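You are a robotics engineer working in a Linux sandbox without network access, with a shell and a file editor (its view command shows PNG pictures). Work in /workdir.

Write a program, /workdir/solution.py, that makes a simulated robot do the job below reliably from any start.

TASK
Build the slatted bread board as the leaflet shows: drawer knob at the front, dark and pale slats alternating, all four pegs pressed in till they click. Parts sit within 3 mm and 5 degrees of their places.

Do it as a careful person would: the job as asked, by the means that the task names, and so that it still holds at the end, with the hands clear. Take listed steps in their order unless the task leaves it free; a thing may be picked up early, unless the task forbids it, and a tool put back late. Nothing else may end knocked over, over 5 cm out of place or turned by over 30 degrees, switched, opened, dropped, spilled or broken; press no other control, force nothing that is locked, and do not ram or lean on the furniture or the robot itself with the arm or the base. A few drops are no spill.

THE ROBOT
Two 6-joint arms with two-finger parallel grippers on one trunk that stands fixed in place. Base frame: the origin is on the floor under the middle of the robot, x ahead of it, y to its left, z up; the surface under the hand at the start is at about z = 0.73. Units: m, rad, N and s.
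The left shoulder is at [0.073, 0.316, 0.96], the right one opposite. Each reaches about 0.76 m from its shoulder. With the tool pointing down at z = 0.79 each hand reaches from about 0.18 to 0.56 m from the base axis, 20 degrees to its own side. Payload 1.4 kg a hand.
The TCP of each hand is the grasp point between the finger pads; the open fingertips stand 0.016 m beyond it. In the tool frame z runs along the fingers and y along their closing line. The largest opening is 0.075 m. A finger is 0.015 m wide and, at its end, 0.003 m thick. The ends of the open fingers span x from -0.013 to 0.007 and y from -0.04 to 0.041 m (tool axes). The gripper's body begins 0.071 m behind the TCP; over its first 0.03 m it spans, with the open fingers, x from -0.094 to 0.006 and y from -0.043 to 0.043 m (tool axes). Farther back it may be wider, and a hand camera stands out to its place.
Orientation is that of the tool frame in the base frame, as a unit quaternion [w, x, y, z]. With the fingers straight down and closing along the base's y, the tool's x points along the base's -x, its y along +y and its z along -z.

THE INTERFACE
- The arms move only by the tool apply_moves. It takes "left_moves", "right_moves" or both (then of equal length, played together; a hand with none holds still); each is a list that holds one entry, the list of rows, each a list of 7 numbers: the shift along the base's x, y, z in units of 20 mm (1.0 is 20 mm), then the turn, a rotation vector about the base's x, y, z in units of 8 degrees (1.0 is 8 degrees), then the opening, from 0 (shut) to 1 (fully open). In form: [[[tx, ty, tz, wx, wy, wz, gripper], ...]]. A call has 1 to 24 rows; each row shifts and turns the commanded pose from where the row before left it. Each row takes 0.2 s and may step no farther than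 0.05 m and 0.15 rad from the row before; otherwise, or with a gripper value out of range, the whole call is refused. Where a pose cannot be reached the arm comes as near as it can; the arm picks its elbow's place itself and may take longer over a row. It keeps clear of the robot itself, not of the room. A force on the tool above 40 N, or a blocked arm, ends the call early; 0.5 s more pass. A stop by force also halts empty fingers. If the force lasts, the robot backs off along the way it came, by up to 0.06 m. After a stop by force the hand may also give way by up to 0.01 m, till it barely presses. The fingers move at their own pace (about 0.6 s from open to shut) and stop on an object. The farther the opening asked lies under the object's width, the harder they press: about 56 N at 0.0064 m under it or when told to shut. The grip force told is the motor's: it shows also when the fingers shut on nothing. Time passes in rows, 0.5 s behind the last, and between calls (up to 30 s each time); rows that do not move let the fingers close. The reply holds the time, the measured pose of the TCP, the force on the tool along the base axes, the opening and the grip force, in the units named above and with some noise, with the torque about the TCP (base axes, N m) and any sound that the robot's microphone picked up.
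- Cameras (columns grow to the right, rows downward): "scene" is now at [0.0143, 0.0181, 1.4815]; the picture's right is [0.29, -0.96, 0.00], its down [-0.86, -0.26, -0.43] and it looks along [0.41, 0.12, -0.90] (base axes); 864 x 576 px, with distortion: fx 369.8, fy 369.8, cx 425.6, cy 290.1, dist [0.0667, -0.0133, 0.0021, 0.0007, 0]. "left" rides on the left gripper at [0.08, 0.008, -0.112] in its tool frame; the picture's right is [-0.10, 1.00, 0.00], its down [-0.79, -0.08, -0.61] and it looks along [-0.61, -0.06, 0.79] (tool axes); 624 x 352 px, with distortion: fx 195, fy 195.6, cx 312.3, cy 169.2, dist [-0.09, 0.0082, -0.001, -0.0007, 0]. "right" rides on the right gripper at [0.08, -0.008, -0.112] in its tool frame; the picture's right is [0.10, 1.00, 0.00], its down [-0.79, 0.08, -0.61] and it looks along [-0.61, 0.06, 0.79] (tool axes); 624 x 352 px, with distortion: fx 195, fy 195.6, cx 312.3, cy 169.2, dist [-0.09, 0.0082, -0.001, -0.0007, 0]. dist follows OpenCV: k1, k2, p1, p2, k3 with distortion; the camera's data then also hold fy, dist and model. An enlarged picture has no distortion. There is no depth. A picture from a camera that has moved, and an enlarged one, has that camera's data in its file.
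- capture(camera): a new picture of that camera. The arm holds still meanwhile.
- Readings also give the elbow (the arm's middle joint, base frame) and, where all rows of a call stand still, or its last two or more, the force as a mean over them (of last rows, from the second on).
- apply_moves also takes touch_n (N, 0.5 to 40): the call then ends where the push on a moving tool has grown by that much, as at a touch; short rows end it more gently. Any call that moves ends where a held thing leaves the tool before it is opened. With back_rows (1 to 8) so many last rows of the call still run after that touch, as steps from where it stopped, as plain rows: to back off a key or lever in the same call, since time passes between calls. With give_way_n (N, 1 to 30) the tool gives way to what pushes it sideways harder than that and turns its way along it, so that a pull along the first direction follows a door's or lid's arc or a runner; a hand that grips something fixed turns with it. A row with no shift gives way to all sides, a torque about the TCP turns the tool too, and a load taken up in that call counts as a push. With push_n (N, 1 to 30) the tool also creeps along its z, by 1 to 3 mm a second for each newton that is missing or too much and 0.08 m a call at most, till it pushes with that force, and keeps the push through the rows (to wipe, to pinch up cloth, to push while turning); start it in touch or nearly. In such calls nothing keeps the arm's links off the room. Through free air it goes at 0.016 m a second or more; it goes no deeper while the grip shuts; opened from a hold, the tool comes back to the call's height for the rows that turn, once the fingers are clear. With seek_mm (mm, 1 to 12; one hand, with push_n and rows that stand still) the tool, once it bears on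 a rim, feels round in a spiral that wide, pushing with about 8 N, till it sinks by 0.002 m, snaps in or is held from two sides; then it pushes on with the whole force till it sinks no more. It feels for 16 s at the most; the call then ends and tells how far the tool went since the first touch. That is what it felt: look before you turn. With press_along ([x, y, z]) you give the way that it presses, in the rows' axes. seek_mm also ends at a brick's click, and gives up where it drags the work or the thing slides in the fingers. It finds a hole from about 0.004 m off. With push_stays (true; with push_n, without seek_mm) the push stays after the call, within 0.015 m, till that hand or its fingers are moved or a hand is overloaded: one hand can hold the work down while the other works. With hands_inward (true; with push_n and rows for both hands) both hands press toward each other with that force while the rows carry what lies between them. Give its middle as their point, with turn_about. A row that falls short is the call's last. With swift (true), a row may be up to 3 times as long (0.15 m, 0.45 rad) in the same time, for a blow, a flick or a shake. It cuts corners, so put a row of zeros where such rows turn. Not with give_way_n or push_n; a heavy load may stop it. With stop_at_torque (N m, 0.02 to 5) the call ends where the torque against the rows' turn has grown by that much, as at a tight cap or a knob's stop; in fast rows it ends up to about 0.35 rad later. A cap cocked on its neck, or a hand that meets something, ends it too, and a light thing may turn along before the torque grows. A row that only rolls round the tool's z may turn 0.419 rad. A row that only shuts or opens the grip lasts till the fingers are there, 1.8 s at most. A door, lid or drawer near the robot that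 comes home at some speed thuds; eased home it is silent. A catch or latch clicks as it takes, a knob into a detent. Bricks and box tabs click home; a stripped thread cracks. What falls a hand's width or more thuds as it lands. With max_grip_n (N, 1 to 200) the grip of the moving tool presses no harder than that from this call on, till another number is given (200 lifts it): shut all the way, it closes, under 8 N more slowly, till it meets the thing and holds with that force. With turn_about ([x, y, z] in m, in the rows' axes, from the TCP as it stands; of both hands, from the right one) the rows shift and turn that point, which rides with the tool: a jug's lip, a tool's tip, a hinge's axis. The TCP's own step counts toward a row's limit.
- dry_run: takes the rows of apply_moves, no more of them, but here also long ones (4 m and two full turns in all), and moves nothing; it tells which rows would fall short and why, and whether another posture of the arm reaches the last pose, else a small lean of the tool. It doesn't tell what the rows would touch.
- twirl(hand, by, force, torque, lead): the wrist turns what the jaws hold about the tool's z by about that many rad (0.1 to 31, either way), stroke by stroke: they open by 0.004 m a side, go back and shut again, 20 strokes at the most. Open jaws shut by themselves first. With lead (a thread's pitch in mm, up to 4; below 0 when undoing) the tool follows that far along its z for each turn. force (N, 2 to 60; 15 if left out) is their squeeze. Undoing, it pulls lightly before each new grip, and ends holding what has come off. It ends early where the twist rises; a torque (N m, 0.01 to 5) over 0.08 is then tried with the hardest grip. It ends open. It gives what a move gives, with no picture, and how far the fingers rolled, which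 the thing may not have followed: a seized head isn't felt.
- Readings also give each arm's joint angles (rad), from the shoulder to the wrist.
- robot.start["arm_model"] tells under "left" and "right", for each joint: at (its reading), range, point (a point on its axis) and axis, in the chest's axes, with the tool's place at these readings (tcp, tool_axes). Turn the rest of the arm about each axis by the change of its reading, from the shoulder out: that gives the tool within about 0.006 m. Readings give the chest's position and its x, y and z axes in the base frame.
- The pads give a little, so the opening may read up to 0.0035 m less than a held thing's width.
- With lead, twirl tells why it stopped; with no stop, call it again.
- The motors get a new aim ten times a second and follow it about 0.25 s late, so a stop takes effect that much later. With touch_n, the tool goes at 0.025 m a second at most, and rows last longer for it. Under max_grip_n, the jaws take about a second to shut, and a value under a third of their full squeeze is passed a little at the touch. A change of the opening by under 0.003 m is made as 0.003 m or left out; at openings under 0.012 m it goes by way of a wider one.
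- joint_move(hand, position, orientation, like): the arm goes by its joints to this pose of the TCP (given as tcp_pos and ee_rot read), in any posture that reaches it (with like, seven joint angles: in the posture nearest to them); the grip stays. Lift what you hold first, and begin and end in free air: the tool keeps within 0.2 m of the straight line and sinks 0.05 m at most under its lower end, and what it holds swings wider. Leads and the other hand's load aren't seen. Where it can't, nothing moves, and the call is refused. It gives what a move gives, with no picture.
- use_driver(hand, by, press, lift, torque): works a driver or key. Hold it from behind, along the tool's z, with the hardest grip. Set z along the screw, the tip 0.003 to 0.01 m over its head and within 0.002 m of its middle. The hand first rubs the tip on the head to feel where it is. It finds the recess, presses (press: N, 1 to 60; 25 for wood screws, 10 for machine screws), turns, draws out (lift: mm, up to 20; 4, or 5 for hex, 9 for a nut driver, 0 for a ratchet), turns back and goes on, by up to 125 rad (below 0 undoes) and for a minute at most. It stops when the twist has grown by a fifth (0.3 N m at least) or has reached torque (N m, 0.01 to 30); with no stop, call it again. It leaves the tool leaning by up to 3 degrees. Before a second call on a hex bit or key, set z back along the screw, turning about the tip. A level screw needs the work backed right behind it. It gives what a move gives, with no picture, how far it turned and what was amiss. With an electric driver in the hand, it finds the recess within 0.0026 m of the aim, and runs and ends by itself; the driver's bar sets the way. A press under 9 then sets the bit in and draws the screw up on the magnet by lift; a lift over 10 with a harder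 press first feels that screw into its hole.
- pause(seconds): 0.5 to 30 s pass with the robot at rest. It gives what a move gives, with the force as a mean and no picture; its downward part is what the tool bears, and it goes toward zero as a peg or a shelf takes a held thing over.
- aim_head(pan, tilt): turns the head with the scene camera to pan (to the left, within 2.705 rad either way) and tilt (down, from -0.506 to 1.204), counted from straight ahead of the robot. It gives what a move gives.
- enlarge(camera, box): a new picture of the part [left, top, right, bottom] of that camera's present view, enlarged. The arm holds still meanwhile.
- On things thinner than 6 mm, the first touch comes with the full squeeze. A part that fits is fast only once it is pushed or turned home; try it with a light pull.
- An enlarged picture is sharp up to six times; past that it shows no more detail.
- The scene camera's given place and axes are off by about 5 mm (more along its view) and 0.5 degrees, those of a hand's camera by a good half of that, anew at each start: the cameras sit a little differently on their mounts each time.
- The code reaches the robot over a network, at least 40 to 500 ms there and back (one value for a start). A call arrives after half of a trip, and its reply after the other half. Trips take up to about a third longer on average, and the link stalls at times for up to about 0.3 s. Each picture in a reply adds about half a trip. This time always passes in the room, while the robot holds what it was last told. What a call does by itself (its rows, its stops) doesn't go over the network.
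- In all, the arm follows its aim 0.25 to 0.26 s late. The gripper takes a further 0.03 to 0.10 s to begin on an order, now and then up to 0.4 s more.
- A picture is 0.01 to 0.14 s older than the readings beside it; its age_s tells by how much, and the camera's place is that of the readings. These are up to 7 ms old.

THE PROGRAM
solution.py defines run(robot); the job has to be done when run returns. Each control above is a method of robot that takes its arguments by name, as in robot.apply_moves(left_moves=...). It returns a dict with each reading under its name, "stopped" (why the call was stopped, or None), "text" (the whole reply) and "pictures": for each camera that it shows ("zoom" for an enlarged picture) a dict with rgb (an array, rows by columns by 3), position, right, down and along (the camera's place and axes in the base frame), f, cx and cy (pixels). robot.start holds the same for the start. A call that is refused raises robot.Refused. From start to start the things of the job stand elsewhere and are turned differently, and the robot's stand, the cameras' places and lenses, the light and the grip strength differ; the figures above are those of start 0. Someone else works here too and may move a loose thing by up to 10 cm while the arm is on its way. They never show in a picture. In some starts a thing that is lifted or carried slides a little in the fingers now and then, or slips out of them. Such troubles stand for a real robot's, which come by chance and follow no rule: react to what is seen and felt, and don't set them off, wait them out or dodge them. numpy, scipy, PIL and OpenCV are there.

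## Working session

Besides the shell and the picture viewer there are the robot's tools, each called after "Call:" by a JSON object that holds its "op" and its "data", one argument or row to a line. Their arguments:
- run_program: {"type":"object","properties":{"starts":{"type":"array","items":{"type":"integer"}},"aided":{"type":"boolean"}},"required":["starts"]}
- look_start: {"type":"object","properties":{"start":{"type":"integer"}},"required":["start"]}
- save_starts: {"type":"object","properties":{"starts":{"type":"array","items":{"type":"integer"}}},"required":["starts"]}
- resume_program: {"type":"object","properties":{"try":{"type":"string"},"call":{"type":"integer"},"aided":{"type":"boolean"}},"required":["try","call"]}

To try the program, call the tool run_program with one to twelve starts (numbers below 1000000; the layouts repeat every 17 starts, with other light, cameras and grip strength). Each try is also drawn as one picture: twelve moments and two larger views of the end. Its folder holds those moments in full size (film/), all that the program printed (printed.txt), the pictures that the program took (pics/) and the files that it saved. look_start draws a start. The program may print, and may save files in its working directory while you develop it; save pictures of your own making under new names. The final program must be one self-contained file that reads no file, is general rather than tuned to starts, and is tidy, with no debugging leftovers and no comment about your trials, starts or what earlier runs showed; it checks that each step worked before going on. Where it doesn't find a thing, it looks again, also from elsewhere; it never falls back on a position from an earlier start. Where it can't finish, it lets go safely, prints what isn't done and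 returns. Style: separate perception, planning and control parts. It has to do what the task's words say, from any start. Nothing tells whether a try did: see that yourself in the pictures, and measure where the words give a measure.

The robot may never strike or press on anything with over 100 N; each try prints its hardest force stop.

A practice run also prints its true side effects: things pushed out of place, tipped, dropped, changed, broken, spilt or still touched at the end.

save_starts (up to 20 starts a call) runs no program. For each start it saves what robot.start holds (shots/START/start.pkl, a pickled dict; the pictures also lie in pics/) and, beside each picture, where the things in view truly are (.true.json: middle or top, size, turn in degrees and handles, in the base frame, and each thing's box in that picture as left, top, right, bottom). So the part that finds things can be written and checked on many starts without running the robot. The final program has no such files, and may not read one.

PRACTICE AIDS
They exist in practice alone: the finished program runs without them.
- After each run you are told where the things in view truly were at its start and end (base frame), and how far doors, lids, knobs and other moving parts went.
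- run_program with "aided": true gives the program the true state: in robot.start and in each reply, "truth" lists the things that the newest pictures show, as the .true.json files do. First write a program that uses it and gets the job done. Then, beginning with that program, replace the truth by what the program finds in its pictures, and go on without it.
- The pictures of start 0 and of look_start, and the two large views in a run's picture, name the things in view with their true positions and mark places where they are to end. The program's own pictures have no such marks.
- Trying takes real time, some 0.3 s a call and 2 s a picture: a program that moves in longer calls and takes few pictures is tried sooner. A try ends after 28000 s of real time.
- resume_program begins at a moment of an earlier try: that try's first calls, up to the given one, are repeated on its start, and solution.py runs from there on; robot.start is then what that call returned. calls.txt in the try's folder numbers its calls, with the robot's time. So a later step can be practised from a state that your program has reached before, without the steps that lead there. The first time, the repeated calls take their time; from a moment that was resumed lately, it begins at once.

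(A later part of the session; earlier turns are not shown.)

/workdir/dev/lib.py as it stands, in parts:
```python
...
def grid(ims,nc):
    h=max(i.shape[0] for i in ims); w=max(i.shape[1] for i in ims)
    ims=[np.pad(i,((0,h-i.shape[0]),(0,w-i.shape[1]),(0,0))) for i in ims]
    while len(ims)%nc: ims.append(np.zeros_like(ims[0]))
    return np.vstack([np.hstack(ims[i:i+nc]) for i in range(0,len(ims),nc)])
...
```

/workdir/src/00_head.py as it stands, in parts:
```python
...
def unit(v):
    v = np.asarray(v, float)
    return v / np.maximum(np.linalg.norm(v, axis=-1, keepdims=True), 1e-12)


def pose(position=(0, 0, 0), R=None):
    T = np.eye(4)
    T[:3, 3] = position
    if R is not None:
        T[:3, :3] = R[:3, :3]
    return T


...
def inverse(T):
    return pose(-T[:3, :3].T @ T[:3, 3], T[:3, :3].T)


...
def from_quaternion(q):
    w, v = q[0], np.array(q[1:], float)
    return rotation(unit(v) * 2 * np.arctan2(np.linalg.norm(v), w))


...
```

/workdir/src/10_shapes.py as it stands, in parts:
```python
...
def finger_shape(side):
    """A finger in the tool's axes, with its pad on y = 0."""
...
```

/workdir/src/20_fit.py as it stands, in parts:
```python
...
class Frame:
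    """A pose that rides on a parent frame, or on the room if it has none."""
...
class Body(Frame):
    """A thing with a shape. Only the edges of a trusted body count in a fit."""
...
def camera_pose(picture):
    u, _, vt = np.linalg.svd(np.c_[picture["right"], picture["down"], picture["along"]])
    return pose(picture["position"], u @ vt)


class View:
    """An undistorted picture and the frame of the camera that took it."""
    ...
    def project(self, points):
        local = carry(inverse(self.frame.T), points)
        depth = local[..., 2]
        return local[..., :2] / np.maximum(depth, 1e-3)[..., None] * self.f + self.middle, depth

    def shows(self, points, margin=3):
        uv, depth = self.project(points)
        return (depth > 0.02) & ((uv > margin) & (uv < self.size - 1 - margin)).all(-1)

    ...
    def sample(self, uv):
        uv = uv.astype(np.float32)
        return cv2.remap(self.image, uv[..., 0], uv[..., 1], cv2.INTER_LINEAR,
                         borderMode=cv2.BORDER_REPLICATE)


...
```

Call:
{"op": "run_program", "data": {
  "starts": [2,7,12],
  "aided": true
}}

```text
start 2: the program ran to its end; ended at 77 s after 46 calls; force stops 0; side effects: none; picture: runs/007_start2/film.png
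truly, at the start (base frame, m): bread board base middle [0.447, 0.026, 0.741], turned -90.0 degrees; notched rail middle [0.348, -0.138, 0.755], turned -90.0 degrees; notched rail middle [0.332, -0.212, 0.755], turned -90.0 degrees; back rail middle [0.548, 0.37, 0.755], turned -90.0 degrees; crumb drawer middle [0.332, -0.344, 0.755], turned -90.0 degrees; dark slat middle [0.258, 0.37, 0.752], turned -90.0 degrees; pale slat middle [0.422, 0.37, 0.752], turned -90.0 degrees; dark slat middle [0.299, 0.37, 0.752], turned -90.0 degrees; pale slat middle [0.34, 0.37, 0.752], turned -90.0 degrees; dark slat middle [0.381, 0.37, 0.752], turned -90.0 degrees; pale slat middle [0.504, 0.37, 0.752], turned -90.0 degrees; dark slat middle [0.463, 0.37, 0.752], turned -90.0 degrees; keeper strip middle [0.478, -0.274, 0.75], turned 0.0 degrees; keeper strip middle [0.528, -0.273, 0.75], turned 0.0 degrees; locking peg middle [0.262, 0.207, 0.744], turned -62.0 degrees; locking peg middle [0.35, 0.21, 0.769], turned -90.0 degrees
truly, at the end (base frame, m): bread board base middle [0.447, 0.026, 0.741], turned -90.0 degrees; notched rail middle [0.348, -0.138, 0.755], turned -90.0 degrees; notched rail middle [0.332, -0.212, 0.755], turned -90.0 degrees; back rail middle [0.548, 0.37, 0.755], turned -90.0 degrees; crumb drawer middle [0.332, -0.344, 0.755], turned -90.0 degrees; dark slat middle [0.258, 0.37, 0.752], turned -90.0 degrees; pale slat middle [0.422, 0.37, 0.752], turned -90.0 degrees; dark slat middle [0.299, 0.37, 0.752], turned -90.0 degrees; pale slat middle [0.34, 0.37, 0.752], turned -90.0 degrees; dark slat middle [0.381, 0.37, 0.752], turned -90.0 degrees; pale slat middle [0.504, 0.37, 0.752], turned -90.0 degrees; dark slat middle [0.463, 0.37,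 0.752], turned -90.0 degrees; keeper strip middle [0.478, -0.274, 0.75], turned 0.0 degrees; keeper strip middle [0.528, -0.273, 0.75], turned 0.0 degrees; locking peg middle [0.262, 0.207, 0.744], turned -62.0 degrees; locking peg middle [0.35, 0.21, 0.769], turned -90.0 degrees
plain
[[-2.3  -0.1  -2.    0.41  0.02 -0.22]
 [-1.8   0.8  -1.5   0.24  0.17  0.12]
 [-1.1   0.6  -0.8   0.3   0.12  0.12]
 [-1.7   0.9  -1.3   0.69  0.09  0.28]
 [-1.5   0.7  -0.4   0.21  0.12  0.03]
 [-2.1   0.8  -0.3   0.33  0.15  0.11]
 [-1.8   0.5   0.7   0.23  0.25  0.01]]
hold
[[-2.6   0.   -0.8   0.21  0.28  0.05]
 [-1.7  -0.   -0.5   0.1   0.11  0.13]
 [-2.    0.    0.1   0.35  0.18  0.23]
 [-1.2   0.2   0.6   0.3   0.   -0.16]
 [-0.8   0.6  -0.3   0.2   0.2   0.41]
 [-1.3   0.1  -0.3   0.16  0.23  0.23]
 [-0.7  -0.    0.5   0.05  0.01  0.12]]
dither
[[-0.9   0.6   0.5   0.12 -0.01 -0.05]
 [-0.3   0.7   1.3   0.14 -0.16 -0.1 ]
 [-0.7   0.2   0.3   0.09 -0.02 -0.06]
 [-1.    1.4   0.3   0.2   0.2  -0.01]
 [-1.2   1.2   0.    0.19  0.2  -0.01]
 [ 0.2   0.7   1.6   0.13 -0.16  0.07]
 [-1.    0.2   0.9   0.11 -0.11  0.1 ]]
dither2
[[-0.    0.1   1.3  -0.    0.04  0.13]
 [-1.2   0.7  -0.2   0.02 -0.03  0.16]
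 [-0.4   1.3   0.5   0.22 -0.05  0.02]
 [-0.9   1.   -0.1   0.34  0.08 -0.16]
 [-0.2   0.7   0.4   0.31 -0.03 -0.09]
 [-0.6   0.5   0.4   0.29  0.09 -0.13]
 [-1.3   0.8   0.2   0.21 -0.05 -0.09]]

start 7: the program ran to its end; ended at 90 s after 46 calls; force stops 0; side effects: none; picture: runs/007_start7/film.png
truly, at the start (base frame, m): bread board base middle [0.503, 0.141, 0.741], turned -90.0 degrees; notched rail middle [0.398, -0.052, 0.755], turned -90.0 degrees; notched rail middle [0.398, -0.118, 0.755], turned -90.0 degrees; back rail middle [0.606, 0.483, 0.755], turned -90.0 degrees; crumb drawer middle [0.398, -0.25, 0.755], turned -90.0 degrees; dark slat middle [0.316, 0.483, 0.752], turned -90.0 degrees; pale slat middle [0.48, 0.483, 0.752], turned -90.0 degrees; dark slat middle [0.357, 0.483, 0.752], turned -90.0 degrees; pale slat middle [0.398, 0.483, 0.752], turned -90.0 degrees; dark slat middle [0.439, 0.483, 0.752], turned -90.0 degrees; pale slat middle [0.562, 0.483, 0.752], turned -90.0 degrees; dark slat middle [0.521, 0.483, 0.752], turned -90.0 degrees; keeper strip middle [0.544, -0.18, 0.75], turned 0.0 degrees; keeper strip middle [0.594, -0.18, 0.75], turned 0.0 degrees; locking peg middle [0.338, 0.323, 0.769], turned -90.0 degrees; locking peg middle [0.422, 0.314, 0.744], turned 49.0 degrees
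truly, at the end (base frame, m): bread board base middle [0.503, 0.141, 0.741], turned -90.0 degrees; notched rail middle [0.398, -0.052, 0.755], turned -90.0 degrees; notched rail middle [0.398, -0.118, 0.755], turned -90.0 degrees; back rail middle [0.606, 0.483, 0.755], turned -90.0 degrees; crumb drawer middle [0.398, -0.25, 0.755], turned -90.0 degrees; dark slat middle [0.316, 0.483, 0.752], turned -90.0 degrees; pale slat middle [0.48, 0.483, 0.752], turned -90.0 degrees; dark slat middle [0.357, 0.483, 0.752], turned -90.0 degrees; pale slat middle [0.398, 0.483, 0.752], turned -90.0 degrees; dark slat middle [0.439, 0.483, 0.752], turned -90.0 degrees; pale slat middle [0.562, 0.483, 0.752], turned -90.0 degrees; dark slat middle [0.521, 0.483, 0.752], turned -90.0 degrees; keeper strip middle [0.544, -0.18, 0.75], turned 0.0 degrees; keeper strip middle [0.594, -0.18, 0.75], turned 0.0 degrees; locking peg middle [0.338, 0.323, 0.769], turned -90.0 degrees; locking peg middle [0.422, 0.314, 0.744], turned 49.0 degrees
plain
[[ 0.8  -0.3  -0.3   0.07  0.02 -0.22]
 [ 0.5  -0.4  -1.1   0.24  0.06 -0.11]
 [ 0.8   0.5  -0.2   0.19  0.    0.01]
 [ 0.5   0.5  -0.3   0.35 -0.14  0.17]
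 [ 0.1   0.8  -0.4  -0.14  0.12  0.25]
 [-1.   -0.3  -0.8   0.1   0.26 -0.24]
 [-0.2   0.5  -0.2   0.12  0.02 -0.21]]
hold
[[-0.2   0.2  -0.3   0.09  0.05  0.06]
 [ 0.7   0.2   0.3  -0.02 -0.01  0.01]
 [ 0.8   0.2   0.6   0.24  0.06  0.12]
 [ 0.1  -0.4   1.1   0.18 -0.34  0.19]
 [ 0.2  -0.1   0.2  -0.02 -0.15  0.18]
 [-0.2   0.   -0.2   0.05 -0.    0.23]
 [ 0.2   0.2   0.4   0.05 -0.22  0.01]]
dither
[[ 0.9  -0.   -0.    0.23 -0.24 -0.05]
 [ 0.    0.2  -0.2   0.14 -0.05 -0.22]
 [-0.1   0.7  -0.6  -0.03 -0.14  0.06]
 [ 0.7   0.4   0.2  -0.04 -0.14 -0.01]
 [ 0.2   0.2  -0.1   0.07 -0.03 -0.12]
 [ 0.    0.2  -0.1   0.13 -0.16 -0.05]
 [-0.1   0.4  -0.1   0.12  0.01 -0.12]]
dither2
[[ 0.2   1.1  -0.4   0.11  0.04  0.01]
 [-0.3   0.2  -0.5  -0.1  -0.14 -0.18]
 [-0.1   0.4   0.1   0.11 -0.05 -0.21]
 [ 0.5   0.7   0.4   0.22 -0.03 -0.16]
 [ 0.3   0.2  -0.1   0.08 -0.25 -0.21]
 [ 0.5   0.1   0.1   0.05 -0.25 -0.13]
 [ 0.1   1.1  -0.5   0.1  -0.04 -0.21]]

start 12: the program ran to its end; ended at 67 s after 46 calls; force stops 0; side effects: none; picture: runs/007_start12/film.png
truly, at the start (base frame, m): bread board base middle [0.46, 0.079, 0.741], turned -94.0 degrees; notched rail middle [0.329, -0.098, 0.755], turned -90.0 degrees; notched rail middle [0.329, -0.164, 0.755], turned -90.0 degrees; back rail middle [0.548, 0.42, 0.755], turned -90.0 degrees; crumb drawer middle [0.328, -0.296, 0.755], turned -90.0 degrees; dark slat middle [0.258, 0.42, 0.752], turned -90.0 degrees; pale slat middle [0.422, 0.42, 0.752], turned -90.0 degrees; dark slat middle [0.299, 0.42, 0.752], turned -90.0 degrees; pale slat middle [0.34, 0.42, 0.752], turned -90.0 degrees; dark slat middle [0.381, 0.42, 0.752], turned -90.0 degrees; pale slat middle [0.504, 0.42, 0.752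], turned -90.0 degrees; dark slat middle [0.463, 0.42, 0.752], turned -90.0 degrees; keeper strip middle [0.474, -0.226, 0.75], turned 0.0 degrees; keeper strip middle [0.524, -0.226, 0.75], turned 0.0 degrees; locking peg middle [0.28, 0.26, 0.769], turned -90.0 degrees; locking peg middle [0.359, 0.28, 0.744], turned 136.0 degrees
truly, at the end (base frame, m): bread board base middle [0.46, 0.079, 0.741], turned -94.0 degrees; notched rail middle [0.329, -0.098, 0.755], turned -90.0 degrees; notched rail middle [0.329, -0.164, 0.755], turned -90.0 degrees; back rail middle [0.548, 0.42, 0.755], turned -90.0 degrees; crumb drawer middle [0.328, -0.296, 0.755], turned -90.0 degrees; dark slat middle [0.258, 0.42, 0.752], turned -90.0 degrees; pale slat middle [0.422, 0.42, 0.752], turned -90.0 degrees; dark slat middle [0.299, 0.42, 0.752], turned -90.0 degrees; pale slat middle [0.34, 0.42, 0.752], turned -90.0 degrees; dark slat middle [0.381, 0.42, 0.752], turned -90.0 degrees; pale slat middle [0.504, 0.42, 0.752], turned -90.0 degrees; dark slat middle [0.463, 0.42, 0.752], turned -90.0 degrees; keeper strip middle [0.474, -0.226, 0.75], turned 0.0 degrees; keeper strip middle [0.524, -0.226, 0.75], turned 0.0 degrees; locking peg middle [0.28, 0.26, 0.769], turned -90.0 degrees; locking peg middle [0.359, 0.28, 0.744], turned 136.0 degrees
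plain
[[-0.6  -0.   -0.    0.18  0.14 -0.22]
 [-0.5   0.2  -0.3   0.01  0.17  0.01]
 [-0.3  -0.3   0.4   0.19  0.23  0.01]
 [-0.1  -0.4   0.    0.24  0.21  0.16]
 [-0.8  -0.5  -0.1  -0.02  0.23 -0.09]
 [-1.   -0.7  -0.7   0.1   0.38 -0.01]
 [-0.9  -0.2   0.1   0.11  0.25  0.01]]
hold
[[-0.2  -1.1  -0.4  -0.02  0.05  0.05]
 [ 0.2  -1.   -0.7  -0.13  0.11  0.13]
 [-0.5  -1.1  -0.3   0.24  0.18  0.23]
 [-0.2  -1.    0.9   0.06 -0.22  0.3 ]
 [-0.6  -0.1  -0.3  -0.02 -0.03  0.18]
 [ 0.    0.   -0.6  -0.07  0.11 -0.  ]
 [ 0.2  -0.4   0.2  -0.07  0.01  0.01]]
dither
[[ 0.1  -0.    0.2   0.   -0.01 -0.05]
 [-0.2  -0.2   0.4   0.03  0.07 -0.1 ]
 [-0.1  -0.1   0.4  -0.03 -0.02  0.06]
 [ 0.5  -0.7   0.8   0.08 -0.03 -0.01]
 [-0.1  -0.2   0.4  -0.04  0.09 -0.13]
 [-0.3   0.2   0.1   0.13 -0.04  0.07]
 [-0.1  -0.3  -0.1   0.12  0.01 -0.01]]
dither2
[[-0.1   0.3   0.2   0.11  0.04  0.01]
 [ 0.9  -0.    0.5  -0.1  -0.26  0.05]
 [ 1.   -0.1   1.   -0.01 -0.05  0.13]
 [ 0.2   0.4   0.4  -0.01 -0.14  0.19]
 [ 0.5   0.2   0.1  -0.03 -0.02  0.02]
 [ 0.    0.4  -0.    0.06 -0.02 -0.02]
 [ 0.1   0.1   0.2   0.1   0.07 -0.09]]
```

```bash
cd /workdir/dev; cat > t13.py <<'EOF'
from lib import *
ims=[]
for s in (2,7,12):
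    L=pickle.load(open(f'/workdir/runs/007_start{s}/log.pkl','rb'))
    for t,r in L:
        if t.startswith('tip') and s==7:
            h=t[4:]; st=r['state']; p=r['pictures']['zoom']
            Tr=pose(st[h+'_tcp_pos'],from_quaternion(st[h+'_ee_rot']))
            v=View(p,Frame(inverse(Tr)@camera_pose(p))); w=st[h+'_width']/2
            R=[Body('finger',pose((0,sd*w,0)),None,finger_shape(sd)) for sd in(-1,1)]
            ims.append(v.rgb[:,:,::-1]); print(p['f'],p['cx'],p['cy'],w,v.project(np.array([[0.006,-w,0.016],[0.006,w,0.016]]))[0].ravel())
cv2.imwrite('/workdir/tmp/a.png',grid(ims,3))
EOF
python3 t13.py
```

```text
655.3 312.5 239.8 0.0375 [145.03 172.73 479.68 144.51]
655.3 312.5 239.8 0.01895 [226.3  165.3  395.4  151.21]
655.3 312.5 239.8 0.0075 [276.46 160.03 343.39 154.44]
655.3 312.5 239.8 0.0375 [145.15 142.5  476.61 170.69]
655.3 312.5 239.8 0.01895 [229.   148.91 396.45 163.42]
655.3 312.5 239.8 0.0075 [280.39 154.09 346.66 159.87]
```

View /workdir/tmp/a.png

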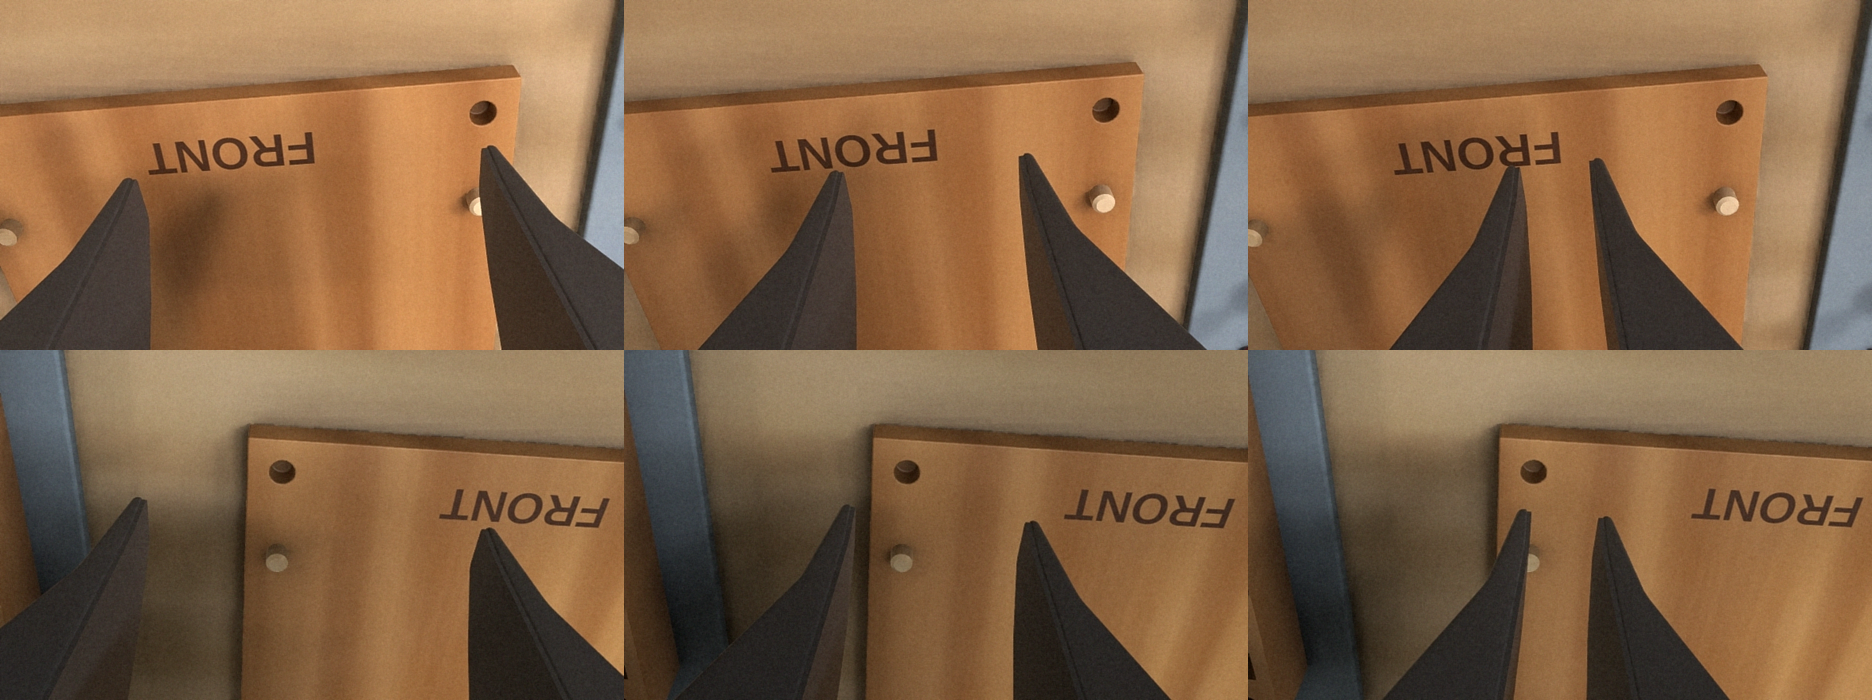

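```bash
cd /workdir/dev; cat > t13.py <<'EOF'
from lib import *
from scipy.optimize import least_squares
D=[]
for s in (2,7,12):
    L=pickle.load(open(f'/workdir/runs/007_start{s}/log.pkl','rb'))
    for t,r in L:
        if t.startswith('tip'):
            h=t[4:]; st=r['state']; p=r['pictures']['zoom']
            Tr=pose(st[h+'_tcp_pos'],from_quaternion(st[h+'_ee_rot']))
            D.append((len(D)//3,View(p,Frame(inverse(Tr)@camera_pose(p))),st[h+'_width']/2*1e3))
names='t0 zk tk xk t1 x1 xf0 xf1 y0 y1 xo'.split()
g0=np.array([2.5,-10,5.5,6.5,13,6.5,-6,-37,0,0,6.5]); gs=np.array([1,4,2,1,4,2,3,4,1,1,1])
def poly(g,w,sd):
    t0,zk,tk,xk,t1,x1,xf0,xf1,y0,y1,xo=g
    P=np.array([(x1,t1,-30),(xk,tk,zk),(xo,t0,16),(6.5,y0,16),(xf0,y0,16),(xf1,y1,-15)],float)
    P[:,1]=sd*(P[:,1]+w); return P*MM
N=[8,10,2,3,10]
def pts(x,k):
    i,v,w=D[k]; m=x[len(g0)+3*i:][:3]*MM; out=[];nn=[]
    for sd in(-1,1):
        P=v.project(poly(x[:len(g0)],w,sd)+m)[0]
        for a,b,n in zip(P,P[1:],N):
            f=(np.arange(n)+1)/(n+1); out.append(a+f[:,None]*(b-a)); d=unit(b-a); nn.append(np.tile(np.array([d[1],-d[0]])*-sd,(n,1)))
    return np.vstack(out),np.vstack(nn)
x=np.r_[g0,np.zeros(18)]
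for reach in (16,16,10,6,4,3,3):
    M=[]
    for k,(i,v,w) in enumerate(D):
        uv,n=pts(x,k); t=np.arange(-reach-1,reach+1.1,0.5)
        I=v.sample(uv[:,None]+t[:,None]*n[:,None])[...,0]; G=np.gradient(I,axis=1)/(I+10); G[:,:2]=0;G[:,-2:]=0
        G2=np.gradient(I,axis=1); j=(G*G2*(G>0)).argmax(1); r=np.arange(len(j))
        a,b,c=G2[r,j-1],G2[r,j],G2[r,np.minimum(j+1,len(t)-1)]
        d=t[j]+0.5*np.clip(0.5*(c-a)/np.maximum(2*b-a-c,1e-6),-1,1)
        M.append((uv+d[:,None]*n,n,(G2[r,j]>2)*v.shows(poly(g0,w,1)[2])*(uv[:,1]<345)*(uv[:,0]>4)*(uv[:,0]<620)))
    def res(x): return np.r_[np.concatenate([((pts(x,k)[0]-e)*n).sum(1)*ok for k,(e,n,ok) in enumerate(M)]),(x[:len(g0)]-g0)/gs,x[len(g0):]/4]
    o=least_squares(res,x,loss='cauchy',f_scale=max(reach/5,0.6)); x=o.x
print(dict(zip(names,x.round(2)))); print(x[len(g0):].reshape(-1,3), x[len(g0):].reshape(-1,3).mean(0)); print(np.median(np.abs(o.fun)),np.percentile(np.abs(o.fun),80))
ims=[]
for k in (0,2,9,17):
    im=cv2.resize(D[k][1].rgb[:,:,::-1],None,fx=2,fy=2,interpolation=cv2.INTER_CUBIC)
    for p in pts(x,k)[0]: cv2.circle(im,tuple(np.round(((p+0.5)*2-0.5)*8).astype(int)),12,(0,255,0),-1,cv2.LINE_AA,3)
    ims.append(im[250:,100:1150])
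cv2.imwrite('/workdir/tmp/a.png',cv2.resize(grid(ims,2),None,fx=0.7,fy=0.7,interpolation=cv2.INTER_AREA))
EOF
python3 t13.py
```

```text
{'t0': np.float64(2.51), 'zk': np.float64(-11.08), 'tk': np.float64(7.61), 'xk': np.float64(7.13), 't1': np.float64(15.28), 'x1': np.float64(7.45), 'xf0': np.float64(-4.89), 'xf1': np.float64(-31.74), 'y0': np.float64(-0.05), 'y1': np.float64(0.58), 'xo': np.float64(7.6)}
[[-1.65 -0.81 -3.53]
 [-3.95  1.89 -0.06]
 [ 0.76 -0.54 -4.73]
 [-1.44  0.83 -2.09]
 [-4.45 -0.29  1.85]
 [ 1.25 -2.86 -4.54]] [-1.58 -0.3  -2.18]
0.33789643642361367 0.8057266718277065
```

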